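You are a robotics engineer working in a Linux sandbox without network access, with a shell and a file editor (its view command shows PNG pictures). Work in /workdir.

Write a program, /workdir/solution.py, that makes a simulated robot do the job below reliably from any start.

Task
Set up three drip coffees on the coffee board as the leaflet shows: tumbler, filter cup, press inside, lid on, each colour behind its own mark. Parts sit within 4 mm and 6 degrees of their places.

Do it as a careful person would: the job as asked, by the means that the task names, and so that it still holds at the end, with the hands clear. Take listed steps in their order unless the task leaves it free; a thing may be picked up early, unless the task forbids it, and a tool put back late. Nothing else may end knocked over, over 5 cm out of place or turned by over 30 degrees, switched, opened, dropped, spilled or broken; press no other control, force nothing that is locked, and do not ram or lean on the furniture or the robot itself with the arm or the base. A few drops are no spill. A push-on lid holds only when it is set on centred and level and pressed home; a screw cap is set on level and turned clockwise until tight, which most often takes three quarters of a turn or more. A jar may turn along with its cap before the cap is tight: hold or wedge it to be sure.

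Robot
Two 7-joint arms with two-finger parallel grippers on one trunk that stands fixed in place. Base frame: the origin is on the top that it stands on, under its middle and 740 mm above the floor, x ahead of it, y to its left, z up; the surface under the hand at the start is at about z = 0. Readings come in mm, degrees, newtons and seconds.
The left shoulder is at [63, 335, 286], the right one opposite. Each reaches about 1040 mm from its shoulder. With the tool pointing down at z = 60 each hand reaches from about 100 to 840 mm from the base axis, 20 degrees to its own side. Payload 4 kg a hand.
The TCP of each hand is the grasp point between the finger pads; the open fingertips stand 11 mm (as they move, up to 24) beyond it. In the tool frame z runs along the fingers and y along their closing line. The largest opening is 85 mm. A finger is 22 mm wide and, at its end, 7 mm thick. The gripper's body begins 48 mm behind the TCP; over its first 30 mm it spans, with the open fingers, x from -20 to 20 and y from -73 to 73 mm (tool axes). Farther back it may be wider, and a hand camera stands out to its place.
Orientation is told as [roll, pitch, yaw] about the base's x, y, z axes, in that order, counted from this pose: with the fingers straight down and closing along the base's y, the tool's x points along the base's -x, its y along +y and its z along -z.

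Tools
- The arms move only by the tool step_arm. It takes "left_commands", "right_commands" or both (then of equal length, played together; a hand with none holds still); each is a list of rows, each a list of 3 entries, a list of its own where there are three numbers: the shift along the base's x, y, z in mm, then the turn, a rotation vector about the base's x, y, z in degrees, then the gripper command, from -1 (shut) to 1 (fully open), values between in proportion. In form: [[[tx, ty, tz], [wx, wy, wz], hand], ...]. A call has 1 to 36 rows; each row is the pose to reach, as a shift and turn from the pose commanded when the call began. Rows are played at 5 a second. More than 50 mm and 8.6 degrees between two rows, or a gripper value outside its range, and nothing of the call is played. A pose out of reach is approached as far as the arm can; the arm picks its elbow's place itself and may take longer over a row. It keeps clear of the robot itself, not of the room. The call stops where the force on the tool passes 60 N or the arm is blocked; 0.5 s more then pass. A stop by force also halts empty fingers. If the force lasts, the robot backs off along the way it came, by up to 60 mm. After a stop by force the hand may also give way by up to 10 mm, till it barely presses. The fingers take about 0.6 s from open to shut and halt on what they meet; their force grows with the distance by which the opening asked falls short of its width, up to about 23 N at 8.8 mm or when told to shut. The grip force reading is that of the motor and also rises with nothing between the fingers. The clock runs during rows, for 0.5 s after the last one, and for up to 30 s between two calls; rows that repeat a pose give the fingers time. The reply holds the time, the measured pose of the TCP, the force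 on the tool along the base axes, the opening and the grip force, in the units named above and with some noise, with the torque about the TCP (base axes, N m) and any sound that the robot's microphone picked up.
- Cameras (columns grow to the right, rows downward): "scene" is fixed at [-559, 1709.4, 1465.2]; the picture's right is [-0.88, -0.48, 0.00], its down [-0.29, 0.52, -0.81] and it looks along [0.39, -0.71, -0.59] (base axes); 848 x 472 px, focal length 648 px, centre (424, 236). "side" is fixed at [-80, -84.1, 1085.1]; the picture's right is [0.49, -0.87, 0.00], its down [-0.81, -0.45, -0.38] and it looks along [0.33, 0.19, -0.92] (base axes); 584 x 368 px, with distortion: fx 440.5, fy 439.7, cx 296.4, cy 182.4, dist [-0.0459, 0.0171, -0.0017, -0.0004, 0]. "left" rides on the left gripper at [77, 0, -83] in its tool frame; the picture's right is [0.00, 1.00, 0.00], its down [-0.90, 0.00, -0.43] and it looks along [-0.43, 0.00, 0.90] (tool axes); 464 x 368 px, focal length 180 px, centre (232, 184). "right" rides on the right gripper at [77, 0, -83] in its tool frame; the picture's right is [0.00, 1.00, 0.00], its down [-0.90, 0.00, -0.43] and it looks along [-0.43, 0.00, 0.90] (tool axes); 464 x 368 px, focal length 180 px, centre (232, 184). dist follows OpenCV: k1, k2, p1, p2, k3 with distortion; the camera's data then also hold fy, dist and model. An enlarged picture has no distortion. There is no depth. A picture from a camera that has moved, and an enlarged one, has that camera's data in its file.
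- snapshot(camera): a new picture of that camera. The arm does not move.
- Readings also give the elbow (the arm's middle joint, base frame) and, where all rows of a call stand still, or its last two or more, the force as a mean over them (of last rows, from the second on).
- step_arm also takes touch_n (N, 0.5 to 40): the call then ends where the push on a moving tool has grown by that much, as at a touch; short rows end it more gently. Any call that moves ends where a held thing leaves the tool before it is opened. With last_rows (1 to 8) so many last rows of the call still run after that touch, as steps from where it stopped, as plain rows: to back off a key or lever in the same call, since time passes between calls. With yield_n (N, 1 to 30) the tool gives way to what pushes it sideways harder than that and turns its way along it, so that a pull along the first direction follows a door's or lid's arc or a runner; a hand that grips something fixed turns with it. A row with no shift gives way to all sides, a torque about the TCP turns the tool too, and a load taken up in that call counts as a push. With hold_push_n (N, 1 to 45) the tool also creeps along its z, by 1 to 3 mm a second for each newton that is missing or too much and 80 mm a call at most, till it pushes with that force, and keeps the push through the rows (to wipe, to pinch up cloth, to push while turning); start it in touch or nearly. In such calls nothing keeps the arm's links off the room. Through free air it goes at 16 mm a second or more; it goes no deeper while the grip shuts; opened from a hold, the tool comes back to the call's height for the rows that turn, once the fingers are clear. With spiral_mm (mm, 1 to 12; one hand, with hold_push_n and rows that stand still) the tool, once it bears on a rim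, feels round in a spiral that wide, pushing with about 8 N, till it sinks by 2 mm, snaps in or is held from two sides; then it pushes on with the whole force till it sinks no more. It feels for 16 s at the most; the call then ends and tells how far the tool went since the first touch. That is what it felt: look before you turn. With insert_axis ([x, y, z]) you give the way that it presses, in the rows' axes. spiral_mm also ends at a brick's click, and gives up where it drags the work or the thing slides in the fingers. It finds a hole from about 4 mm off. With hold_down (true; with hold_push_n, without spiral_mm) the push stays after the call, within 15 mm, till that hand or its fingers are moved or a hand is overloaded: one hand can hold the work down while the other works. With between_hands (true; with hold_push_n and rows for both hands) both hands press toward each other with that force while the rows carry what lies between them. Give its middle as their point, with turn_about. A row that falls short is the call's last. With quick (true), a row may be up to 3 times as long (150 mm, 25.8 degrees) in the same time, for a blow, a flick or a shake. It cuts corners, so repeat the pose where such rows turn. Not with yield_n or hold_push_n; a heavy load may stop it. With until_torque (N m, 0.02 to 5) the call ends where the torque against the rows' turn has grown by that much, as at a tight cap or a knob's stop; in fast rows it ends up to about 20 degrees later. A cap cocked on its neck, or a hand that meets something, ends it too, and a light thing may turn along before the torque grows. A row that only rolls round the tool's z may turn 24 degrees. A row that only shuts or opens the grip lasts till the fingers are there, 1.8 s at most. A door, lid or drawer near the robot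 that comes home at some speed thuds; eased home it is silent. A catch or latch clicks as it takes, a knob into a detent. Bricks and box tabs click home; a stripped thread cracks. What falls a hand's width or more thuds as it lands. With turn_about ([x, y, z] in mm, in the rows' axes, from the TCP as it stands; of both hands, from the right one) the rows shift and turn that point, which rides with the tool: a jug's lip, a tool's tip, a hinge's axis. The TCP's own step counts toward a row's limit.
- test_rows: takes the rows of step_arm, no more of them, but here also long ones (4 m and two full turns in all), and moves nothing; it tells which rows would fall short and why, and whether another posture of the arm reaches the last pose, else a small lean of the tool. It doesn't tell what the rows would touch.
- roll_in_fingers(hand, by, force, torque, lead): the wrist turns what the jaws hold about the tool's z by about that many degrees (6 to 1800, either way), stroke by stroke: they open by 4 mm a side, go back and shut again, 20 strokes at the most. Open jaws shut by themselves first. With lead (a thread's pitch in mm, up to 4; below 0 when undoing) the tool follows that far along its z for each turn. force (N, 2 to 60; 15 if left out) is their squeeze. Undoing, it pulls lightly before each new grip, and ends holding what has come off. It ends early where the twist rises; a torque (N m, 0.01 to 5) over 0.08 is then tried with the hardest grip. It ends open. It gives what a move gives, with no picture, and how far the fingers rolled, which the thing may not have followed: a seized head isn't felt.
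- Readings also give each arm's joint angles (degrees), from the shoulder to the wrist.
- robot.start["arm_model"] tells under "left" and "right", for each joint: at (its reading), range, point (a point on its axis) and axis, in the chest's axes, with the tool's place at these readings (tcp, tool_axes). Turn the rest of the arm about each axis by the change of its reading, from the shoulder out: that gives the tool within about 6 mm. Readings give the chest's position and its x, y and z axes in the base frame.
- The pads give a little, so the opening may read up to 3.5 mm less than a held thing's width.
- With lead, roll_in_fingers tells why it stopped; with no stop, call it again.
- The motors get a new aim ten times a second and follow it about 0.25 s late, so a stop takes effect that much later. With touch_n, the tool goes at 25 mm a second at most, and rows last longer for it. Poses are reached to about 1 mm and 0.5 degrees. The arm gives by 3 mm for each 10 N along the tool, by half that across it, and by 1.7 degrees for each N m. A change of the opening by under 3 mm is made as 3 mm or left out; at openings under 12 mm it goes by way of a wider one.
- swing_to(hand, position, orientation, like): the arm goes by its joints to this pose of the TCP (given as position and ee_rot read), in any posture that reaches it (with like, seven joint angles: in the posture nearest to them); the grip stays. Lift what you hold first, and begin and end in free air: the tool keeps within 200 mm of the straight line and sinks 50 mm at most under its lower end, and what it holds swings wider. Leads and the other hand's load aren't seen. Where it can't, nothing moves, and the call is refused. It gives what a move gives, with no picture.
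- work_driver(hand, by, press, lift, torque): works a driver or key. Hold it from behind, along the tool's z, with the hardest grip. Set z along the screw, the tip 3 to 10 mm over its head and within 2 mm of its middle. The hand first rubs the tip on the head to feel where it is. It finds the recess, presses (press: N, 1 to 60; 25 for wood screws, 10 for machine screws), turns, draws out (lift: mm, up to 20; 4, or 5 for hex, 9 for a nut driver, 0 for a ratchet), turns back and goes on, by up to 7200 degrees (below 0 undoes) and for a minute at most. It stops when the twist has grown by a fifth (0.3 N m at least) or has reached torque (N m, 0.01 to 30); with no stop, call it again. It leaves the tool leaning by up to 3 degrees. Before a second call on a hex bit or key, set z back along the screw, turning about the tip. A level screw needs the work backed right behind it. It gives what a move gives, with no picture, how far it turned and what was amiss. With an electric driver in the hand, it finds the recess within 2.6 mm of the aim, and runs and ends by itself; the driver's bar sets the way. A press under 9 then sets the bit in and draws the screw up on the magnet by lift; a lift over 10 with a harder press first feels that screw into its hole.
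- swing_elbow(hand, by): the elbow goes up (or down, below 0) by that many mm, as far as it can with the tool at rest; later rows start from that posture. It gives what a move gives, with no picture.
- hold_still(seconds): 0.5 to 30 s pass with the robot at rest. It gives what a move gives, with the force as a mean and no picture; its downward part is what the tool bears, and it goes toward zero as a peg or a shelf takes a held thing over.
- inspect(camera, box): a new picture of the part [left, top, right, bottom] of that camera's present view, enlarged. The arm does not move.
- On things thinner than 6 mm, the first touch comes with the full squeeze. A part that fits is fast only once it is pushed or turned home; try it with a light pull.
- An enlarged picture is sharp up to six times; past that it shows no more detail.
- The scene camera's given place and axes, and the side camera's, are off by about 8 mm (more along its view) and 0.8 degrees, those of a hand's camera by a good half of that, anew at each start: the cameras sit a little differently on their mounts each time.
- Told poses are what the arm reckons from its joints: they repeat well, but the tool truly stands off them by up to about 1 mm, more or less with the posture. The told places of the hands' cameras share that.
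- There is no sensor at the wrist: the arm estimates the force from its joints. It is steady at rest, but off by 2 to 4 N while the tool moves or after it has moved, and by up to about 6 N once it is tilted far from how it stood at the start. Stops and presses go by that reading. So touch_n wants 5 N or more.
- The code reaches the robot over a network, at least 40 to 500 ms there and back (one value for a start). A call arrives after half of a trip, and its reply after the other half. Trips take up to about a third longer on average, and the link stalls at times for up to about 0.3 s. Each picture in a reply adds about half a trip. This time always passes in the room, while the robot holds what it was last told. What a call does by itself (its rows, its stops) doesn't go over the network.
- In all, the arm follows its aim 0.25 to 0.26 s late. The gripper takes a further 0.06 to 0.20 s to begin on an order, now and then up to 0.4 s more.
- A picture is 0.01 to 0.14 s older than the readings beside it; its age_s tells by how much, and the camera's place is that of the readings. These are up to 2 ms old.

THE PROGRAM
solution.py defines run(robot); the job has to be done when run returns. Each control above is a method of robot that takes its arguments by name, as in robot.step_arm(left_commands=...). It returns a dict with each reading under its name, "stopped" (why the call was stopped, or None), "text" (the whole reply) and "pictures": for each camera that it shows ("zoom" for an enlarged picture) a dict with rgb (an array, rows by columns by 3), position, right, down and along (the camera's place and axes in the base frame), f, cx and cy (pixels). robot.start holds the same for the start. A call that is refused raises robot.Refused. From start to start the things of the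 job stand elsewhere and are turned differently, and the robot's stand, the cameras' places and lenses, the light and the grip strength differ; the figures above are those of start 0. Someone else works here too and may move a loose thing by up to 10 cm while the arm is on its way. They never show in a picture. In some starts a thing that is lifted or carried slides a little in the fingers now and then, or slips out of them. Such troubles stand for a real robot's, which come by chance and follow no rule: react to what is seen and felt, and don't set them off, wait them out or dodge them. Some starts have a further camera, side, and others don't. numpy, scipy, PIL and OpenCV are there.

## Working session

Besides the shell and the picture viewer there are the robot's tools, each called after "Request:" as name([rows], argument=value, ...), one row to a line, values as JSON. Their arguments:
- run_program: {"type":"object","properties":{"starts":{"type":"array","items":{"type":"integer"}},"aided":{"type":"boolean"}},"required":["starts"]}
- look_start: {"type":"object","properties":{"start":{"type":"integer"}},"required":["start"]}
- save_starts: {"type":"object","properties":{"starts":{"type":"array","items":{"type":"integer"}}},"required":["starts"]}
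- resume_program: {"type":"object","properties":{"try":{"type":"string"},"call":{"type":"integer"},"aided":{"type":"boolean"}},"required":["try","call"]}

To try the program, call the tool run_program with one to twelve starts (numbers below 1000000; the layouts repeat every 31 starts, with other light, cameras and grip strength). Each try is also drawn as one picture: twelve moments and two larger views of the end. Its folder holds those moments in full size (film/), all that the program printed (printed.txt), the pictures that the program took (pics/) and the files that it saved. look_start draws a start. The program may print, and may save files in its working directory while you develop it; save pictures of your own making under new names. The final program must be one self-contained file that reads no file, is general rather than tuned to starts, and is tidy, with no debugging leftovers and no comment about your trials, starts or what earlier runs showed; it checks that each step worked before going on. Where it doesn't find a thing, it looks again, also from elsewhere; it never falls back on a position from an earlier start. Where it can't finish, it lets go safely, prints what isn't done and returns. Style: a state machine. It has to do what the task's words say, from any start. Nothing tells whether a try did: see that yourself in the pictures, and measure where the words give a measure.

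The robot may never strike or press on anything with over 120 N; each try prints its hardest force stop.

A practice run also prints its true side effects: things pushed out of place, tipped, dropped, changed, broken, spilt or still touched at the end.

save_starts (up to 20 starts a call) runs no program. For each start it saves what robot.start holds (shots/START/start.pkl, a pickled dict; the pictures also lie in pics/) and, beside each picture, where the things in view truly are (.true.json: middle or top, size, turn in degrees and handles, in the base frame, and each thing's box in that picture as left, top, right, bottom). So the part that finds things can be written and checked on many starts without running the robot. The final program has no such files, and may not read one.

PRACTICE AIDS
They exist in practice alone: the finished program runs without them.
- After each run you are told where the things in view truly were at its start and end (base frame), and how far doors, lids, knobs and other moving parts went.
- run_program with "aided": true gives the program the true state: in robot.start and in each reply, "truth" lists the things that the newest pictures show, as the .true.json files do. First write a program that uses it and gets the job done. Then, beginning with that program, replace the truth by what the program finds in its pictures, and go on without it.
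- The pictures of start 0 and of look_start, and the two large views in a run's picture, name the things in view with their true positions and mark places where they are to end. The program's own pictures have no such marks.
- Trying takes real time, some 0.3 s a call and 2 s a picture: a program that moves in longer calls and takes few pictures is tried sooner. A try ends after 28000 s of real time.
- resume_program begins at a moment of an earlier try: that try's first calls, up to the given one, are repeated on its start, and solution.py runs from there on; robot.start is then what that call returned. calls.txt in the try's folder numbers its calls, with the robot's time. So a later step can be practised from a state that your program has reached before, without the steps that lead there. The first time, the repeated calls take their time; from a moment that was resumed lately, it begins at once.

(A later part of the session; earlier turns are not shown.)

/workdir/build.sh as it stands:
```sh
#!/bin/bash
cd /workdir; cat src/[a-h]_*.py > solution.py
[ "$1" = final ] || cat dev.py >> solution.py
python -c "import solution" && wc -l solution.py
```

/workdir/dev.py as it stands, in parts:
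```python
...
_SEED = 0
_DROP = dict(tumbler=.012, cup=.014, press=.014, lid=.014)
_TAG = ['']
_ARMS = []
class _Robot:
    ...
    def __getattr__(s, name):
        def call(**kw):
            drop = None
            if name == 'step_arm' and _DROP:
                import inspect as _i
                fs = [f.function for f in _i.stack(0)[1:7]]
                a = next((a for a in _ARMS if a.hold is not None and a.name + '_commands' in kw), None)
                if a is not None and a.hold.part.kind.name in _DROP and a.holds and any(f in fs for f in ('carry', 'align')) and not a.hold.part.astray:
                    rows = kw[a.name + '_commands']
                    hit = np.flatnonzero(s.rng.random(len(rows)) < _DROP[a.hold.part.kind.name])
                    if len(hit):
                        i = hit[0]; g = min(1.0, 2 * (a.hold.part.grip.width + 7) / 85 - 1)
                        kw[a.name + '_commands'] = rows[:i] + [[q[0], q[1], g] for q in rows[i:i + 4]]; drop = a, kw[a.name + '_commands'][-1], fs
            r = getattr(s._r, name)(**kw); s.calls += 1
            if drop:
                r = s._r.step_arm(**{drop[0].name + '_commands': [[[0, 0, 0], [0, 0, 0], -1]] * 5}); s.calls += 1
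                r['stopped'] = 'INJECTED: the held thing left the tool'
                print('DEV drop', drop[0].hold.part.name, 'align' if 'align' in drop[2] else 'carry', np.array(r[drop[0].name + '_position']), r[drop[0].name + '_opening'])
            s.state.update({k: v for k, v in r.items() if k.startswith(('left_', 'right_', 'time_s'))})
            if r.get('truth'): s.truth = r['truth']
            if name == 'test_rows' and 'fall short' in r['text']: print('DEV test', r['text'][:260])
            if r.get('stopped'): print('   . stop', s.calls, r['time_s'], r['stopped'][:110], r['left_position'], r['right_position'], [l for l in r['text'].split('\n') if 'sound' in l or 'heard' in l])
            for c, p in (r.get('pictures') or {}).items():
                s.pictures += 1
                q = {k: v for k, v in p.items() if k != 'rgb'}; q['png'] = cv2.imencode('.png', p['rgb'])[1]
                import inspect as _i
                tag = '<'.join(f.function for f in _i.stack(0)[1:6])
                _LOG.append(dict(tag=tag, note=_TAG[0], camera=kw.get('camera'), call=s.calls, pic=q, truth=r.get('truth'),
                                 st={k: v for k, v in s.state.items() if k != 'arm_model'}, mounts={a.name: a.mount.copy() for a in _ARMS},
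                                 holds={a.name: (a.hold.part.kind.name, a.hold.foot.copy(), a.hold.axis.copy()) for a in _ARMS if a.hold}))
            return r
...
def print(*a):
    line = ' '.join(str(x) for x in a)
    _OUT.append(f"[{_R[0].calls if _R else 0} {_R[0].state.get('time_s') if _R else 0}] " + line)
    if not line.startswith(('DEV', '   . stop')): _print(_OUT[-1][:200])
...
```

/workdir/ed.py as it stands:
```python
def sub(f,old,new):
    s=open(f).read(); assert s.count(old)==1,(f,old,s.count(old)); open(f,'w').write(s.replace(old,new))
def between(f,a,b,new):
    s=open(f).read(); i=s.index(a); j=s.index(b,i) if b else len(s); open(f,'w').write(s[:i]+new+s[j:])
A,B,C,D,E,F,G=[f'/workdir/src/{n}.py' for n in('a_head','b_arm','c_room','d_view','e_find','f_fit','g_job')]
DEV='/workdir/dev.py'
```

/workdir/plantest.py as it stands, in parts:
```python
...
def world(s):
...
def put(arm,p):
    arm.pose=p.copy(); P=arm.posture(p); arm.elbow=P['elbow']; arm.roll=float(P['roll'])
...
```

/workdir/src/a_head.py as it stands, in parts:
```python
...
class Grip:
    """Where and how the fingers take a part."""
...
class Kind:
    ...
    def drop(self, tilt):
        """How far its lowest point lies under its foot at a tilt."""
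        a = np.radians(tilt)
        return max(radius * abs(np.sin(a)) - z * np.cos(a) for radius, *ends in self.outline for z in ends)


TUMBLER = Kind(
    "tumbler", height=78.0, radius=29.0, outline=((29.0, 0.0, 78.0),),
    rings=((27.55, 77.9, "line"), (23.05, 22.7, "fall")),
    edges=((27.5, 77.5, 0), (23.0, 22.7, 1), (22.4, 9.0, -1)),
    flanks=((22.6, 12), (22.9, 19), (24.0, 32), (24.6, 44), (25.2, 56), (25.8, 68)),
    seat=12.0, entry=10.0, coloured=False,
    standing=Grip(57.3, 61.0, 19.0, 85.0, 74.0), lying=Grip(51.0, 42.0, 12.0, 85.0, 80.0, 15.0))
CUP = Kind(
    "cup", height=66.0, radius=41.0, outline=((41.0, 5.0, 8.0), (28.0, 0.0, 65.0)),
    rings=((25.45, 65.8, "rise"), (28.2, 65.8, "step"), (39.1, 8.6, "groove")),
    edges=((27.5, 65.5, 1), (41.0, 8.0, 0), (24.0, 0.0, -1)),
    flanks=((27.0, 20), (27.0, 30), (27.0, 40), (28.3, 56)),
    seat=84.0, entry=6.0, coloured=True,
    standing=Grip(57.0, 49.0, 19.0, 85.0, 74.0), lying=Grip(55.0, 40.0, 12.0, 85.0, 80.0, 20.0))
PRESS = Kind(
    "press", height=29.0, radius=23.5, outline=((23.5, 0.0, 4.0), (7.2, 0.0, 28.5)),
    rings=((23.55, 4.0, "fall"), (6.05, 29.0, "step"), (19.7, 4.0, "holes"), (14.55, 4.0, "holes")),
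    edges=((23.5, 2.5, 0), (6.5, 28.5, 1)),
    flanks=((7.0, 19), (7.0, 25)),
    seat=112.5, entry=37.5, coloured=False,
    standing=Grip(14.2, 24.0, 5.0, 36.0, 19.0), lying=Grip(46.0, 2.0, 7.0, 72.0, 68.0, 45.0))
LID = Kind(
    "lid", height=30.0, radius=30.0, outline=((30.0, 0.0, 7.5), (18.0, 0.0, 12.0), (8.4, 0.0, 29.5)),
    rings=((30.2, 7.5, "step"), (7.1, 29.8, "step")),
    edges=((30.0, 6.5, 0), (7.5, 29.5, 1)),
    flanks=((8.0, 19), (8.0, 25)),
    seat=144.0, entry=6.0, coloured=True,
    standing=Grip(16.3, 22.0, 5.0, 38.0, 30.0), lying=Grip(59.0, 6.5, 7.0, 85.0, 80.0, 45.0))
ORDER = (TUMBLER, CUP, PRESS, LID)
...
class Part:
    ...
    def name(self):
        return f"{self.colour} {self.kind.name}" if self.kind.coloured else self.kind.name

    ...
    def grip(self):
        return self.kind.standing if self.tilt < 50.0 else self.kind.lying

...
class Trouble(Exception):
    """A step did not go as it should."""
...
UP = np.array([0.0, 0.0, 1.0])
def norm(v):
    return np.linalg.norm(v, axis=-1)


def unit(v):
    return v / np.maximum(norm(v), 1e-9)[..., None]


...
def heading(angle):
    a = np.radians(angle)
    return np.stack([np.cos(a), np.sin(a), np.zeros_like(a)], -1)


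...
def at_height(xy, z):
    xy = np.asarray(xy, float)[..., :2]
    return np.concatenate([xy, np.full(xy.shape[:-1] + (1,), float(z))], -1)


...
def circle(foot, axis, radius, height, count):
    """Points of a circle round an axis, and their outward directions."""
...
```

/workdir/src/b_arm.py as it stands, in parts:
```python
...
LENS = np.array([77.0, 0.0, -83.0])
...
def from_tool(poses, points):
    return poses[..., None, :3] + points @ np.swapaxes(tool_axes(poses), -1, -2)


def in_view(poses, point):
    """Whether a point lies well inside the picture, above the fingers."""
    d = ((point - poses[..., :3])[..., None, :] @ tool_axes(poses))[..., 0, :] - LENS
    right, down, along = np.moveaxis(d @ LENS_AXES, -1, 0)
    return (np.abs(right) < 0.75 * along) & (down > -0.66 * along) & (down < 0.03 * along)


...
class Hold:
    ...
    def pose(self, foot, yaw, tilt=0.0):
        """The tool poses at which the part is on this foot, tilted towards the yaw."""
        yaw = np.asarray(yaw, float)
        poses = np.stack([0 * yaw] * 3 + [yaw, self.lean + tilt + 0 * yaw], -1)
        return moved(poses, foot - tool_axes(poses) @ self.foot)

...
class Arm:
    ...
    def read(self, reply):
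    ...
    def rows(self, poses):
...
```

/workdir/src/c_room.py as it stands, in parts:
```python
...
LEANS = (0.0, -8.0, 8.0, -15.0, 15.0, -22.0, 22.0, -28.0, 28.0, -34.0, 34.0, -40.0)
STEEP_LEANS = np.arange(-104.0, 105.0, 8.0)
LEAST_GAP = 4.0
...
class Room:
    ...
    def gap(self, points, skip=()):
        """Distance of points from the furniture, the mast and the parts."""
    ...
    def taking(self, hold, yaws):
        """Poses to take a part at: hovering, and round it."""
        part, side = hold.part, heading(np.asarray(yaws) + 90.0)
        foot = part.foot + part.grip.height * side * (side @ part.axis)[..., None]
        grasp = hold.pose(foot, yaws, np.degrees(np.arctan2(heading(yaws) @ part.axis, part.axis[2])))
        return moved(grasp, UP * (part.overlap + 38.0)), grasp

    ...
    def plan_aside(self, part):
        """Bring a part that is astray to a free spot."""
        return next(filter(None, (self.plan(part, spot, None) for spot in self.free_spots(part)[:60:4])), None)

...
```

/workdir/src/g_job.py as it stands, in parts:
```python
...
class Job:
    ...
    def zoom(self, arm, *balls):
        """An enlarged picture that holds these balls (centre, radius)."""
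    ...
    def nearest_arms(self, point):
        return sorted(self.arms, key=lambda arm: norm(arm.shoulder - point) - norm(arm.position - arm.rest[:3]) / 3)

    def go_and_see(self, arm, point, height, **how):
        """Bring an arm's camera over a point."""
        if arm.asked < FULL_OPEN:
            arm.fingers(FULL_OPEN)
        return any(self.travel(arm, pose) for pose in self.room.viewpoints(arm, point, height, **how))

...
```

```bash
cd /workdir && cat > e2.py <<'E'
from ed import *
between(G,'''        for arm in self.nearest_arms(point):
            sight =''','''        raise Trouble("no hand can be brought over a place''','''        there = [arm for arm in self.arms if not side and in_view(arm.pose, point) and arm.pose[2] < height + 80
                 and unit(from_tool(arm.pose, LENS[None])[0] - point)[2] > 0.85]
        for arm in there or self.nearest_arms(point):
            if there or self.go_and_see(arm, point, height, side=side):
                return self.zoom(arm, (point, radius))
''')
E
python e2.py && ./build.sh && cat > rescuetest.py <<'E'
from plantest import *
rng=np.random.default_rng(int(sys.argv[1]))
TILT={TUMBLER:87,CUP:102,PRESS:124,LID:135}
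res={}
for s in range(int(sys.argv[1]),31,int(sys.argv[2])):
    out=[]
    for ki,kind in enumerate(ORDER):
        room=world(s)
        for a in room.arms: put(a,a.rest)
        for k in ORDER[:ki]:
            for slot,p in enumerate([p for p in room.parts if p.kind is k]): p.foot=room.slot(slot,k.seat); p.slot=slot
        part=[p for p in room.parts if p.kind is kind][rng.integers(3)]
        a0=part.foot.copy()
        for _ in range(200):
            c=a0+(at_height(room.board,0)-a0)*rng.uniform(0,1.2)+at_height(rng.normal(0,50,2),0)
            t=np.radians(TILT[kind]); ax=np.sin(t)*heading(rng.uniform(0,360))+np.cos(t)*UP
            foot=c-ax*kind.height/2; foot[2]=kind.drop(TILT[kind])
            P=np.concatenate([circle(foot,ax,r,z,16)[0] for r,*zz in kind.outline for z in zz])
            if room.gap(P,(part,)).min()>1 and min(norm(c-a.shoulder*[1,1,0]) for a in room.arms)>110: break
        part.foot,part.axis=foot,ax; t0=time.time()
        pl=room.plan_aside(part)
        res.setdefault(kind.name,[]).append(pl is not None)
        g=room.gap(P,(part,)).min()
        out.append(f"{kind.name[0]}:{pl.arm.name[0].upper()}{pl.hold.lean:.0f}/{room.taking(pl.hold,pl.yaw)[1][4]:.0f}/{pl.cost:.0f}" if pl else f'{kind.name[0]}:NONE{c[:2]}g{g:.0f} {time.time()-t0:.0f}s')
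    print(s,' '.join(out),flush=True)
print({k:(sum(v),len(v)) for k,v in res.items()})
E
(timeout 550 python rescuetest.py 0 2 > r0.txt 2>&1 &  timeout 550 python rescuetest.py 1 2 > r1.txt 2>&1; wait); cat r0.txt r1.txt
```

```text
1899 solution.py
0 t:L64/-23/7 c:NONE[353.   10.6]g24 1s p:NONE[396.   38.2]g48 2s l:R88/-47/7
2 t:NONE[448.5 282.3]g8 3s c:L80/-22/12 p:L88/-36/6 l:NONE[ 68.5 -73.3]g3 2s
4 t:R80/-7/14 c:R64/-38/5 p:NONE[273.  203.2]g32 2s l:NONE[  44.7 -135.8]g54 2s
6 t:R72/-15/10 c:R64/-38/6 p:NONE[295.4 145.5]g7 2s l:R96/-39/8
8 t:L48/-39/4 c:NONE[384.4 -42.6]g10 2s p:NONE[196.8 201.3]g29 2s l:NONE[ 124.5 -240.3]g125 2s
10 t:R-72/15/10 c:L-72/30/8 p:NONE[131.  227.8]g55 3s l:NONE[173.6  79.5]g25 2s
12 t:NONE[421.3 341. ]g7 2s c:L64/-38/6 p:NONE[198.9 285.3]g21 2s l:R88/-48/9
14 t:L-72/15/8 c:L64/-38/6 p:L80/-44/6 l:NONE[ 205.6 -354.1]g12 2s
16 t:R-64/23/12 c:R-64/38/5 p:R88/-36/8 l:NONE[ 295.9 -241.9]g71 3s
18 t:NONE[327.1 512.6]g2 1s c:R-80/22/10 p:L80/-45/9 l:NONE[320.1 -39.6]g9 2s
20 t:L-56/31/6 c:R56/-46/5 p:NONE[131.1  41.6]g30 3s l:NONE[ 309.5 -266.6]g43 2s
22 t:R48/-39/5 c:L-80/22/12 p:R88/-36/6 l:NONE[ 400.5 -359.6]g19 2s
24 t:NONE[490.2  42.8]g13 2s c:R64/-38/5 p:NONE[140.  -96.9]g7 2s l:NONE[ 266.7 -336.6]g16 2s
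26 t:R56/-31/7 c:L72/-30/8 p:L80/-45/10 l:NONE[ 315.1 -107.5]g4 2s
28 t:R48/-39/7 c:L64/-38/5 p:NONE[209.3  14.5]g11 2s l:L-96/39/10
30 t:R56/-31/4 c:L-64/38/8 p:NONE[174.9 266.7]g9 2s l:NONE[ 209.  -455.3]g140 2s
{'tumbler': (12, 16), 'cup': (14, 16), 'press': (6, 16), 'lid': (4, 16)}
1 t:R48/-39/4 c:NONE[ 242.1 -439.6]g91 2s p:R104/-20/11 l:L104/-32/15
3 t:L-64/23/8 c:R56/-46/5 p:L80/-44/6 l:R88/-48/10
5 t:L-64/23/6 c:R-72/30/8 p:L80/-44/6 l:NONE[111.   27.7]g12 2s
7 t:L-64/23/7 c:R72/-30/8 p:R-88/36/7 l:L-88/47/8
9 t:L48/-39/5 c:NONE[408.1  -4.9]g21 3s p:L80/-45/9 l:NONE[117.2  24.5]g17 2s
11 t:L48/-39/4 c:L64/-38/6 p:NONE[185.1 241.8]g8 2s l:NONE[  93.6 -120.9]g68 3s
13 t:NONE[400.6 325.1]g26 2s c:R-64/38/6 p:R88/-36/8 l:R88/-47/6
15 t:R56/-31/5 c:R96/-6/16 p:R104/-20/12 l:NONE[ 179.7 -409.7]g104 2s
17 t:R-72/15/10 c:R88/-14/12 p:NONE[185.4 262. ]g11 2s l:NONE[ 156.6 -193.2]g9 2s
19 t:R56/-31/5 c:L-64/38/6 p:L88/-36/6 l:L104/-31/12
21 t:L48/-39/5 c:NONE[ 444.2 -211. ]g7 2s p:L80/-45/10 l:R88/-47/8
23 t:R-72/15/11 c:L-64/38/5 p:NONE[166.7 362.7]g26 2s l:R88/-47/6
25 t:L72/-15/9 c:L-80/22/11 p:L80/-44/6 l:R88/-47/6
27 t:NONE[357.6  84.5]g20 4s c:L-72/30/9 p:NONE[296.   57.1]g3 3s l:L104/-32/15
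29 t:NONE[361.3 320.1]g1 2s c:R-72/30/8 p:NONE[312.  347.7]g50 2s l:R88/-47/6
{'tumbler': (12, 15), 'cup': (12, 15), 'press': (10, 15), 'lid': (10, 15)}
```

```bash
cd /workdir && cat > e3.py <<'E'
from ed import *
sub(A,"lying=Grip(51.0, 42.0, 12.0, 85.0, 80.0, 15.0)","lying=Grip(51.0, 42.0, 12.0, 74.0, 80.0, 20.0)")
sub(A,"lying=Grip(55.0, 40.0, 12.0, 85.0, 80.0, 20.0)","lying=Grip(55.0, 40.0, 12.0, 76.0, 80.0, 32.0)")
sub(A,"lying=Grip(46.0, 2.0, 7.0, 72.0, 68.0, 45.0)","lying=Grip(46.0, 2.0, 7.0, 64.0, 72.0, 55.0)")
sub(A,"lying=Grip(59.0, 6.5, 7.0, 85.0, 80.0, 45.0)","lying=Grip(59.0, 6.5, 7.0, 76.0, 85.0, 60.0)")
sub(C,"np.arange(-104.0, 105.0, 8.0)","np.arange(-128.0, 129.0, 8.0)")
E
python e3.py; (timeout 550 python rescuetest.py 0 2 > r0.txt 2>&1 &  timeout 550 python rescuetest.py 1 2 > r1.txt 2>&1; wait); cat r0.txt r1.txt | grep "NONE\|tumbler"
```

```text
0 t:L64/-23/6 c:NONE[353.   10.6]g24 2s p:R-104/20/7 l:R96/-39/5
2 t:NONE[448.5 282.3]g8 3s c:R64/-38/5 p:L88/-36/4 l:NONE[ 68.5 -73.3]g3 4s
6 t:R-72/15/8 c:R72/-30/4 p:NONE[295.4 145.5]g7 3s l:R96/-39/5
8 t:L56/-31/4 c:NONE[384.4 -42.6]g10 3s p:R112/-12/11 l:NONE[ 124.5 -240.3]g125 3s
10 t:NONE[201.4 -13. ]g18 4s c:L-72/30/6 p:R-104/20/10 l:L-112/23/8
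12 t:NONE[421.3 341. ]g7 2s c:L64/-38/5 p:NONE[198.9 285.3]g21 4s l:R88/-48/9
14 t:L-72/15/7 c:L64/-38/5 p:L88/-36/4 l:NONE[ 205.6 -354.1]g12 2s
18 t:NONE[327.1 512.6]g2 3s c:R-80/22/7 p:L88/-36/5 l:NONE[320.1 -39.6]g9 3s
20 t:L-64/23/5 c:R64/-38/4 p:R120/-5/16 l:NONE[ 309.5 -266.6]g43 4s
22 t:R56/-31/4 c:L-80/22/9 p:R88/-36/5 l:NONE[ 400.5 -359.6]g19 2s
24 t:NONE[490.2  42.8]g13 3s c:R64/-38/4 p:NONE[140.  -96.9]g7 3s l:L120/-15/13
26 t:R56/-31/6 c:L72/-30/5 p:L88/-37/8 l:NONE[ 315.1 -107.5]g4 3s
28 t:R48/-39/7 c:L64/-38/4 p:NONE[209.3  14.5]g11 3s l:R96/-39/5
30 t:R56/-31/3 c:L64/-38/7 p:NONE[174.9 266.7]g9 3s l:NONE[ 209.  -455.3]g140 2s
{'tumbler': (11, 16), 'cup': (14, 16), 'press': (11, 16), 'lid': (8, 16)}
1 t:R56/-31/4 c:NONE[ 242.1 -439.6]g91 3s p:R104/-20/8 l:R96/-39/4
5 t:L-64/23/5 c:R72/-30/5 p:L88/-36/4 l:NONE[111.   27.7]g12 3s
11 t:L48/-39/4 c:L64/-38/5 p:NONE[185.1 241.8]g8 3s l:L128/-7/13
13 t:NONE[400.6 325.1]g26 3s c:R-72/30/4 p:R88/-36/6 l:R96/-39/4
15 t:R56/-31/4 c:NONE[ 267.7 -104.5]g5 2s p:R104/-20/8 l:NONE[ 179.7 -409.7]g104 3s
17 t:R-72/15/8 c:R88/-14/9 p:NONE[185.4 262. ]g11 5s l:NONE[ 156.6 -193.2]g9 4s
23 t:R-72/15/11 c:L64/-38/4 p:NONE[166.7 362.7]g26 5s l:R96/-39/4
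27 t:NONE[357.6  84.5]g20 4s c:R80/-22/6 p:NONE[296.   57.1]g3 3s l:L112/-23/9
29 t:NONE[361.3 320.1]g1 4s c:R-72/30/5 p:R112/-13/15 l:R96/-39/4
{'tumbler': (12, 15), 'cup': (13, 15), 'press': (11, 15), 'lid': (12, 15)}
```

```bash
cd /workdir && cat > e4.py <<'E'
from ed import *
sub(DEV,"_DROP = dict(tumbler=.012, cup=.014, press=.014, lid=.014)","_DROP = dict(tumbler=.012, cup=.014, press=.014, lid=.014)\n_WILD = dict(tumbler=55, cup=70, press=110, lid=110)\n_COUNT = {}")
sub(DEV,"if len(hit):","if len(hit) and _COUNT.get(a.hold.part.kind.name, 0) < 2 and not (_WILD and 'align' in fs):\n                        _COUNT[a.hold.part.kind.name] = _COUNT.get(a.hold.part.kind.name, 0) + 1")
sub(DEV,"""kw[a.name + '_commands'] = rows[:i] + [[q[0], q[1], g] for q in rows[i:i + 4]]; drop = a, kw[a.name + '_commands'][-1], fs""",
"""kw[a.name + '_commands'] = rows[:i] + [[q[0], q[1], g] for q in rows[i:i + 4]]; drop = a, kw[a.name + '_commands'][-1], fs
                        if _WILD: kw[a.name + '_commands'] = rows[:i + 1]""")
sub(DEV,"""            if drop:
""","""            if drop:
                if _WILD:
                    a = drop[0]; a.read(r); c = a.name + '_commands'; t = min(_WILD[a.hold.part.kind.name], 60) * s.rng.choice([-1, 1]); y = a.axes[:, 1]
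                    up = max(20, 130 - a.position[2]); g = min(1.0, 2 * (a.hold.part.grip.width + 12) / 85 - 1); n = 10
                    t = max(t, -45); go = [[[0, 0, up * k / 4], [0, 0, 0], -1] for k in range(1, 5)] + [[[0, 0, up], (y * t * k / n).tolist(), -1] for k in range(1, n + 1)]
                    if _WILD[a.hold.part.kind.name] > 100: go[-3:] = [[q[0], q[1], g] for q in go[-3:]]
                    s._r.step_arm(**{c: go + [[go[-1][0], go[-1][1], g]] * 4 + [[[0, 0, up + 30], (y * t * k / n).tolist(), g] for k in range(n, -1, -1)]})
""")
E
python e4.py && ./build.sh
```

```text
1909 solution.py
```

Request:
run_program(starts=[25,27,28], aided=true)

```text
start 25: the program ran to its end; ended at 377 s after 215 calls; force stops 0; side effects: none; picture: runs/013_start25/film.png
truly, at the start (base frame, mm): coffee board middle [230.0, 42.0, 11.0], turned -78.0 degrees; milk tumbler middle [435.0, 277.0, 39.0], turned -64.0 degrees; filter cup middle [389.0, -334.0, 33.0], turned -105.0 degrees; filter press middle [181.0, 277.0, 15.0], turned 54.0 degrees; filter lid middle [156.0, -423.0, 15.0], turned -84.0 degrees; milk tumbler middle [352.0, 352.0, 39.0], turned -89.0 degrees; filter cup middle [281.0, -487.0, 33.0], turned 20.0 degrees; filter press middle [207.0, 369.0, 15.0], turned -90.0 degrees; filter lid middle [302.0, -188.0, 15.0], turned -94.0 degrees; milk tumbler middle [405.0, 464.0, 39.0], turned -148.0 degrees; filter cup middle [400.0, -178.0, 33.0], turned -81.0 degrees; filter press middle [249.0, 459.0, 15.0], turned -69.0 degrees; filter lid middle [185.0, -288.0, 15.0], turned -54.0 degrees; leaflet middle [589.0, -53.0, 133.0], turned -97.0 degrees
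truly, at the end (base frame, mm): coffee board middle [230.0, 42.0, 11.0], turned -78.0 degrees; milk tumbler middle [259.0, -59.0, 51.0], turned -123.0 degrees; filter cup middle [228.0, -167.0, 39.0], turned 27.0 degrees; filter press middle [181.0, 277.0, 15.0], turned 54.0 degrees; filter lid middle [156.0, -423.0, 15.0], turned -84.0 degrees; milk tumbler middle [238.0, 44.0, 51.0], turned -165.0 degrees; filter cup middle [281.0, -487.0, 33.0], turned 20.0 degrees; filter press middle [207.0, 369.0, 15.0], turned -90.0 degrees; filter lid middle [300.0, -227.0, 15.0], turned -69.0 degrees; milk tumbler middle [217.0, 146.0, 51.0], turned 135.0 degrees; filter cup middle [259.0, -59.0, 117.0], turned -51.0 degrees; filter press middle [249.0, 459.0, 15.0], turned -69.0 degrees; filter lid middle [185.0, -288.0, 15.0], turned -54.0 degrees; leaflet middle [589.0, -53.0, 133.0], turned -97.0 degrees
[146 249.0] the tumbler is not where it was
[209 369.6] carry: the silver cup left the fingers
[210 370.6] the silver cup is not where it was
[211 372.0] inspect: the right arm finds no way to its place of rest
[211 372.0] inspect: the right arm finds no way to its place of rest
[211 372.0] inspect: the right arm finds no way to its place of rest
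[211 372.0] inspect: the right arm finds no way to its place of rest
[211 372.0] inspect: the right arm finds no way to its place of rest
[211 372.0] inspect: the right arm finds no way to its place of rest
[211 372.0] inspect: the right arm finds no way to its place of rest
[211 372.0] inspect: the right arm finds no way to its place of rest
[211 372.0] inspect: the right arm finds no way to its place of rest
[211 372.0] inspect: the right arm finds no way to its place of rest
[211 372.0] inspect: the right arm finds no way to its place of rest
[211 372.0] inspect: the right arm finds no way to its place of rest
[211 372.0] inspect: the right arm finds no way to its place of rest
[211 372.0] inspect: the right arm finds no way to its place of rest
[214 376.4] not done: the cup behind the silver mark
[214 376.4] not done: the cup behind the gold mark
[214 376.4] not done: the press behind the silver mark
[214 376.4] not done: the press behind the gold mark
[214 376.4] not done: the press behind the red mark
[214 376.4] not done: the lid behind the silver mark
[214 376.4] not done: the lid behind the gold mark
[214 376.4] not done: the lid behind the red mark
[214 376.4] dev: calls 214 pictures 55 robot time 376.4 cpu 42

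start 27: the program ran to its end; ended at 1158 s after 613 calls; force stops 0; side effects: none; picture: runs/013_start27/film.png
truly, at the start (base frame, mm): coffee board middle [286.0, -20.0, 11.0], turned -19.0 degrees; milk tumbler middle [416.0, 161.0, 39.0], turned -76.0 degrees; filter cup middle [364.0, -419.0, 33.0], turned -72.0 degrees; filter press middle [193.0, 130.0, 15.0], turned 83.0 degrees; filter lid middle [135.0, -446.0, 15.0], turned -59.0 degrees; milk tumbler middle [389.0, 254.0, 39.0], turned -104.0 degrees; filter cup middle [485.0, -507.0, 33.0], turned -72.0 degrees; filter press middle [338.0, 130.0, 15.0], turned -180.0 degrees; filter lid middle [225.0, -281.0, 15.0], turned -52.0 degrees; milk tumbler middle [414.0, 386.0, 39.0], turned -103.0 degrees; filter cup middle [366.0, -238.0, 33.0], turned -99.0 degrees; filter press middle [247.0, 342.0, 15.0], turned -64.0 degrees; filter lid middle [235.0, -442.0, 15.0], turned -70.0 degrees; leaflet middle [624.0, -72.0, 133.0], turned -90.0 degrees
truly, at the end (base frame, mm): coffee board middle [286.0, -20.0, 11.0], turned -19.0 degrees; milk tumbler middle [289.0, -13.0, 51.0], turned -19.0 degrees; filter cup middle [190.0, 22.0, 117.0], turned -28.0 degrees; filter press middle [389.0, -46.0, 127.0], turned 40.0 degrees; filter lid middle [190.0, 22.0, 159.0], turned 92.0 degrees; milk tumbler middle [190.0, 21.0, 51.0], turned -164.0 degrees; filter cup middle [290.0, -14.0, 117.0], turned 5.0 degrees; filter press middle [191.0, 22.0, 127.0], turned 151.0 degrees; filter lid middle [290.0, -14.0, 159.0], turned -38.0 degrees; milk tumbler middle [388.0, -46.0, 51.0], turned 167.0 degrees; filter cup middle [389.0, -45.0, 117.0], turned -83.0 degrees; filter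 press middle [290.0, -14.0, 127.0], turned -94.0 degrees; filter lid middle [389.0, -45.0, 159.0], turned 5.0 degrees
[117 229.6] carry: the tumbler left the fingers
[118 232.2] the tumbler is not where it was
[140 276.8] carry: the tumbler left the fingers
[141 279.4] the tumbler is not where it was
[299 607.3] carry: the silver cup left the fingers
[300 609.9] the silver cup is not where it was
[386 764.3] the press is not where it was
[434 861.2] carry: the press left the fingers
[435 862.6] the press is not where it was
[495 972.7] carry: the gold lid left the fingers
[496 974.6] recover: row 1 steps farther than a row can; nothing moved
[497 976.3] recover: row 1 steps farther than a row can; nothing moved
[498 978.1] recover: row 1 steps farther than a row can; nothing moved
[499 979.8] recover: row 1 steps farther than a row can; nothing moved
[502 985.8] the gold lid is not where it was
[604 1158.2] three drip coffees are set up
[604 1158.2] dev: calls 604 pictures 146 robot time 1158.2 cpu 105

start 28: the program ran to its end; ended at 345 s after 193 calls; force stops 0; side effects: none; picture: runs/013_start28/film.png
truly, at the start (base frame, mm): coffee board middle [241.0, 89.0, 11.0], turned 166.0 degrees; milk tumbler middle [435.0, 259.0, 39.0], turned -72.0 degrees; filter cup middle [413.0, -306.0, 33.0], turned -87.0 degrees; filter press middle [165.0, 254.0, 15.0], turned -96.0 degrees; filter lid middle [283.0, -429.0, 15.0], turned -52.0 degrees; milk tumbler middle [362.0, 360.0, 39.0], turned -88.0 degrees; filter cup middle [395.0, -463.0, 33.0], turned 166.0 degrees; filter press middle [264.0, 292.0, 15.0], turned 85.0 degrees; filter lid middle [343.0, -78.0, 15.0], turned -79.0 degrees; milk tumbler middle [485.0, 411.0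, 39.0], turned -69.0 degrees; filter cup middle [245.0, -68.0, 33.0], turned -80.0 degrees; filter press middle [223.0, 477.0, 15.0], turned 4.0 degrees; filter lid middle [202.0, -261.0, 15.0], turned -83.0 degrees; leaflet middle [591.0, -20.0, 133.0], turned -86.0 degrees
truly, at the end (base frame, mm): coffee board middle [241.0, 89.0, 11.0], turned 166.0 degrees; milk tumbler middle [137.0, 107.0, 51.0], turned -147.0 degrees; filter cup middle [413.0, -306.0, 33.0], turned -87.0 degrees; filter press middle [165.0, 254.0, 15.0], turned -96.0 degrees; filter lid middle [283.0, -429.0, 15.0], turned -52.0 degrees; milk tumbler middle [253.0, 359.0, 27.0], turned -93.0 degrees; filter cup middle [395.0, -463.0, 33.0], turned 166.0 degrees; filter press middle [264.0, 292.0, 15.0], turned 85.0 degrees; filter lid middle [343.0, -78.0, 15.0], turned -79.0 degrees; milk tumbler middle [239.0, 80.0, 51.0], turned -144.0 degrees; filter cup middle [245.0, -68.0, 33.0], turned -80.0 degrees; filter press middle [223.0, 477.0, 15.0], turned 4.0 degrees; filter lid middle [202.0, -261.0, 15.0], turned -83.0 degrees
[142 236.0] carry: the tumbler left the fingers
[143 238.3] the tumbler is not where it was
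[186 304.7] choose: no clear way to bring a tumbler to the board
[186 304.7] choose: no clear way to bring a tumbler to the board
[186 304.7] choose: no clear way to bring a tumbler to the board
[186 304.7] choose: no clear way to bring a tumbler to the board
[186 304.7] choose: no clear way to bring a tumbler to the board
[186 304.7] choose: no clear way to bring a tumbler to the board
[186 304.7] choose: no clear way to bring a tumbler to the board
[186 304.7] choose: no clear way to bring a tumbler to the board
[186 304.7] choose: no clear way to bring a tumbler to the board
[186 304.7] choose: no clear way to bring a tumbler to the board
[186 304.7] choose: no clear way to bring a tumbler to the board
[186 304.7] choose: no clear way to bring a tumbler to the board
[186 304.7] choose: no clear way to bring a tumbler to the board
[186 304.7] choose: no clear way to bring a tumbler to the board
[186 304.7] choose: no clear way to bring a tumbler to the board
[192 344.4] not done: the tumbler behind the silver mark
[192 344.4] not done: the cup behind the silver mark
[192 344.4] not done: the cup behind the gold mark
[192 344.4] not done: the cup behind the red mark
[192 344.4] not done: the press behind the silver mark
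[192 344.4] not done: the press behind the gold mark
[192 344.4] not done: the press behind the red mark
[192 344.4] not done: the lid behind the silver mark
[192 344.4] not done: the lid behind the gold mark
[192 344.4] not done: the lid behind the red mark
[192 344.4] dev: calls 192 pictures 48 robot time 344.4 cpu 111
```

```bash
cd /workdir && grep -h "stray\|lies\|DEV drop\|DEV grip.*[^0-9]5[0-4]\.\|DEV blob.*None" runs/013_start2[578]/dev.txt | cut -c1-150; echo; sed -n '/^\[20[5-9]/,/^\[211/p' runs/013_start25/dev.txt | cut -c1-220 | head -12; grep -n "^\[49[0-9]\|^\[50[0-2]" runs/013_start27/dev.txt | cut -c1-200; sed -n '494,506p' runs/013_start27/calls.txt | cut -c1-260
```

```text
[209 359.2] DEV drop silver cup carry [ 374.3 -109.4  267.1] 0.0
[117 215.6] DEV drop tumbler carry [188.3  60.1 189.4] 0.0
[140 265.0] DEV drop tumbler carry [288.3  65.6 190. ] 0.0
[152 295.1] DEV blob [270. 195.  12.] None
[156 302.6] DEV blob [270. 195.  12.] None
[165 314.9] DEV stray tumbler [287.1 -21.2   0. ] [288.9 -20.   43.2] 164 0.61
[173 329.6] DEV stray tumbler [187.5  12.2   0. ] [189.3  13.   46. ] 164 0.62
[181 346.0] DEV stray tumbler [270. 195.   0.] [273.4 177.8  28.1] 85 0.82
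[191 369.4] DEV lies tumbler right [272.3 183.9 122.3 -81.1 -21.1] 64.0 0.95
[193 376.5] DEV grip tumbler 53.6 [-0.3 -0.9  0.9]
[299 594.1] DEV drop silver cup carry [ 253.2 -164.3  221.7] 0.0
[434 852.9] DEV drop press carry [274.4 215.4 128.9] 0.0
[495 965.0] DEV drop gold lid carry [ 274.5 -165.2  177.2] 16.7
[142 225.9] DEV drop tumbler carry [363.6 353.3 166.9] 0.0
[158 256.6] DEV blob [225. 360.  12.] None
[162 261.9] DEV blob [225. 360.  12.] None
[168 268.0] DEV stray tumbler [225. 360.   0.] [252.8 358.   29. ] 86 0.82

[209 359.2] DEV drop silver cup carry [ 374.3 -109.4  267.1] 0.0
[209 369.6]    . stop 209 369.6 INJECTED: the held thing left the tool [184.5, 546.3, 359.5] [374.3, -109.4, 267.1] []
[209 369.6] carry: the silver cup left the fingers
[210 370.6] the silver cup is not where it was
[211 372.0] inspect: the right arm finds no way to its place of rest
133:[490 961.2] DEV grip gold lid 16.7 [ 0.8 -1.7  2.1]
134:[495 965.0] DEV drop gold lid carry [ 274.5 -165.2  177.2] 16.7
135:[495 972.7]    . stop 495 972.7 INJECTED: the held thing left the tool [184.1, 546.6, 359.2] [274.5, -165.2, 177.2] []
136:[495 972.7] carry: the gold lid left the fingers
137:[496 974.6] recover: row 1 steps farther than a row can; nothing moved
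138:[497 976.3] recover: row 1 steps farther than a row can; nothing moved
139:[498 978.1] recover: row 1 steps farther than a row can; nothing moved
140:[499 979.8] recover: row 1 steps farther than a row can; nothing moved
141:[502 985.8] the gold lid is not where it was
494 961.2 s step_arm
495 963.3 s step_arm
496 965.0 s swing_elbow
497 965.3 s test_rows
498 967.8 s step_arm
499 970.9 s step_arm
500 972.7 s step_arm
501 974.6 s step_arm
502 976.3 s step_arm
503 978.1 s step_arm
504 979.8 s step_arm
505 981.6 s step_arm
506 983.2 s step_arm
```

```bash
cd /workdir && cp solution.py sol_dev_backup.py && tail -8 runs/013_start25/calls.txt && cat > solution.py <<'E'
import pickle
def run(robot):
    s=robot.start
    print({k:v for k,v in s.items() if k.startswith('right')})
    pickle.dump({k:v for k,v in s.items() if k!='pictures'},open('st.pkl','wb'))
    print(s['text'][:900])
    if s['time_s']>900:
        r=robot.step_arm(right_commands=[[[0,0,-4.0*k],[0,0,0],-1] for k in range(1,19)],touch_n=7)
        print(r['stopped'],r['text'][:900])
E
```

```text
208 361.9 s step_arm
209 366.9 s step_arm
210 369.6 s step_arm
211 370.6 s step_arm
212 372.0 s step_arm
213 373.6 s test_rows
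214 375.0 s step_arm
215 376.4 s step_arm
```

Request:
resume_program(try="013_start27", call=501)

```text
start 27: the program ran to its end; ended at 976 s after 1 calls; force stops 0; side effects: sh lid1 is still touched; picture: runs/014_start27/film.png
truly, at the start (base frame, mm): coffee board middle [286.0, -20.0, 11.0], turned -19.0 degrees; milk tumbler middle [416.0, 161.0, 39.0], turned -76.0 degrees; filter cup middle [364.0, -419.0, 33.0], turned -72.0 degrees; filter press middle [193.0, 130.0, 15.0], turned 83.0 degrees; filter lid middle [135.0, -446.0, 15.0], turned -59.0 degrees; milk tumbler middle [389.0, 254.0, 39.0], turned -104.0 degrees; filter cup middle [485.0, -507.0, 33.0], turned -72.0 degrees; filter press middle [338.0, 130.0, 15.0], turned -180.0 degrees; filter lid middle [225.0, -281.0, 15.0], turned -52.0 degrees; milk tumbler middle [414.0, 386.0, 39.0], turned -103.0 degrees; filter cup middle [366.0, -238.0, 33.0], turned -99.0 degrees; filter press middle [247.0, 342.0, 15.0], turned -64.0 degrees; filter lid middle [235.0, -442.0, 15.0], turned -70.0 degrees; leaflet middle [624.0, -72.0, 133.0], turned -90.0 degrees
truly, at the end (base frame, mm): coffee board middle [286.0, -20.0, 11.0], turned -19.0 degrees; milk tumbler middle [289.0, -13.0, 51.0], turned -19.0 degrees; filter cup middle [190.0, 22.0, 117.0], turned -28.0 degrees; filter press middle [389.0, -46.0, 127.0], turned 40.0 degrees; filter lid middle [135.0, -446.0, 15.0], turned -59.0 degrees; milk tumbler middle [190.0, 21.0, 51.0], turned -164.0 degrees; filter cup middle [290.0, -14.0, 117.0], turned 5.0 degrees; filter press middle [191.0, 21.0, 127.0], turned 151.0 degrees; filter lid middle [288.0, -158.0, 142.0], turned -46.0 degrees; milk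 tumbler middle [388.0, -46.0, 51.0], turned 167.0 degrees; filter cup middle [389.0, -45.0, 117.0], turned -84.0 degrees; filter press middle [290.0, -14.0, 127.0], turned -94.0 degrees; filter lid middle [235.0, -442.0, 15.0], turned -70.0 degrees; leaflet middle [624.0, -72.0, 133.0], turned -90.0 degrees
{'right_position': [275.7, -164.1, 168.8], 'right_ee_rot': [0.2, 22.3, -157.1], 'right_wrist_force': [0.7, -0.6, 0.3], 'right_moment': [0.09, 0.14, 0.09], 'right_opening': 16.7, 'right_grasp_force': 23.0, 'right_joint angles': [-34.7, -11.0, -69.3, 145.2, -17.1, 17.6, 2.0], 'right_elbow': [-16.0, -289.0, 697.9], 'right hand out of reach, approached as far as the arm can': 'row 4 (row 4: joint 4 at its end (1 is at the shoulder); short by 7.0 mm and 0.0 degrees)', "right joints allow a turn about the tool's z of": [180.0, -210.0]}
time_s: 974.6
left_position: [184.0, 546.7, 359.0]
left_ee_rot: [0.0, -0.1, -120.2]
left_wrist_force: [0.3, -2.0, -0.7]
left_moment: [0.35, 0.08, 0.02]
left_opening: 19.4
left_grasp_force: 0.2
left_joint angles: [-23.8, -11.0, 29.3, 105.4, 5.4, 84.4, -7.7]
left_elbow: [-13.1, 304.0, 698.9]
right_position: [275.7, -164.1, 168.8]
right_ee_rot: [0.2, 22.3, -157.1]
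right_wrist_force: [0.7, -0.6, 0.3]
right_moment: [0.09, 0.14, 0.09]
right_opening: 16.7
right_grasp_force: 23.0
right_joint angles: [-34.7, -11.0, -69.3, 145.2, -17.1, 17.6, 2.0]
right_elbow: [-16.0, -289.0, 697.9]
right hand out of reach, approached as far as the arm can: row 4 (row 4: joint 4 at its end (1 is at the shoulder); short by 7.0 mm and 0.0 degrees)
right joints allow a turn about the tool's z of: [180.0, -210.0]
chest position: [0.0, -0.1, 285.8]
chest axes: [[1.0, 0.0, 0.0], [0.0, 1.0, 0.0], [0.0, 0.0, 1.0]]
None time_s: 975.8
left_position: [184.0, 546.7, 359.0]
left_ee_rot: [0.0, -0.1, -120.2]
left_wrist_force: [0.1, -1.9, -0.7]
left_moment: [0.35, 0.06, 0.01]
left_opening: 19.4
left_grasp_force: 0.2
left_joint angles: [-23.8, -11.0, 29.3, 105.4, 5.3, 84.4, -7.7]
left_elbow: [-13.1, 304.0, 698.9]
right_position: [276.2, -163.3, 166.1]
right_ee_rot: [0.4, 21.8, -157.0]
right_wrist_force: [0.4, -0.5, 1.0]
right_moment: [0.15, 0.17, 0.05]
right_opening: 16.7
right_grasp_force: 22.6
right_joint angles: [-36.6, -8.8, -73.2, 145.0, -8.8, 16.7, -7.1]
right_elbow: [-1.9, -295.9, 700.8]
right hand out of reach, approached as far as the arm can: row 2 (row 2: joint 4 at its end (1 is at the shoulder); short by 5.0 mm and 0.0 degrees)
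right joints allow a turn about the tool's z of: [220.0, -220.0]
chest position: [0.0, -0.1, 285.8]
chest axes: [[1.0, 0.0, 0.0], [0.0, 1.0, 0.0], [0.0, 0.0, 1.0]]
```

Request:
resume_program(try="013_start25", call=213)

```text
start 25: the program ran to its end; ended at 374 s after 0 calls; force stops 0; side effects: none; picture: runs/015_start25/film.png
truly, at the start (base frame, mm): coffee board middle [230.0, 42.0, 11.0], turned -78.0 degrees; milk tumbler middle [435.0, 277.0, 39.0], turned -64.0 degrees; filter cup middle [389.0, -334.0, 33.0], turned -105.0 degrees; filter press middle [181.0, 277.0, 15.0], turned 54.0 degrees; filter lid middle [156.0, -423.0, 15.0], turned -84.0 degrees; milk tumbler middle [352.0, 352.0, 39.0], turned -89.0 degrees; filter cup middle [281.0, -487.0, 33.0], turned 20.0 degrees; filter press middle [207.0, 369.0, 15.0], turned -90.0 degrees; filter lid middle [302.0, -188.0, 15.0], turned -94.0 degrees; milk tumbler middle [405.0, 464.0, 39.0], turned -148.0 degrees; filter cup middle [400.0, -178.0, 33.0], turned -81.0 degrees; filter press middle [249.0, 459.0, 15.0], turned -69.0 degrees; filter lid middle [185.0, -288.0, 15.0], turned -54.0 degrees; leaflet middle [589.0, -53.0, 133.0], turned -97.0 degrees
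truly, at the end (base frame, mm): coffee board middle [230.0, 42.0, 11.0], turned -78.0 degrees; milk tumbler middle [259.0, -59.0, 51.0], turned -123.0 degrees; filter cup middle [228.0, -167.0, 39.0], turned 27.0 degrees; filter press middle [181.0, 277.0, 15.0], turned 54.0 degrees; filter lid middle [156.0, -423.0, 15.0], turned -84.0 degrees; milk tumbler middle [238.0, 44.0, 51.0], turned -165.0 degrees; filter cup middle [281.0, -487.0, 33.0], turned 20.0 degrees; filter press middle [207.0, 369.0, 15.0], turned -90.0 degrees; filter lid middle [300.0, -227.0, 15.0], turned -69.0 degrees; milk tumbler middle [217.0, 146.0, 51.0], turned 135.0 degrees; filter cup middle [259.0, -59.0, 117.0], turned -51.0 degrees; filter press middle [249.0, 459.0, 15.0], turned -69.0 degrees; filter lid middle [185.0, -288.0, 15.0], turned -54.0 degrees; leaflet middle [589.0, -53.0, 133.0], turned -97.0 degrees
{'right_position': [374.0, -109.7, 274.0], 'right_ee_rot': [-0.2, -44.1, -150.8], 'right_wrist_force': [-0.6, -3.5, -3.9], 'right_moment': [0.05, 0.43, -0.09], 'right_opening': 0.0, 'right_grasp_force': 31.7, 'right_joint angles': [26.5, 45.8, -13.8, 61.1, 2.3, 117.7, -10.7], 'right_elbow': [330.9, -201.2, 580.2]}
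every row is in reach
```

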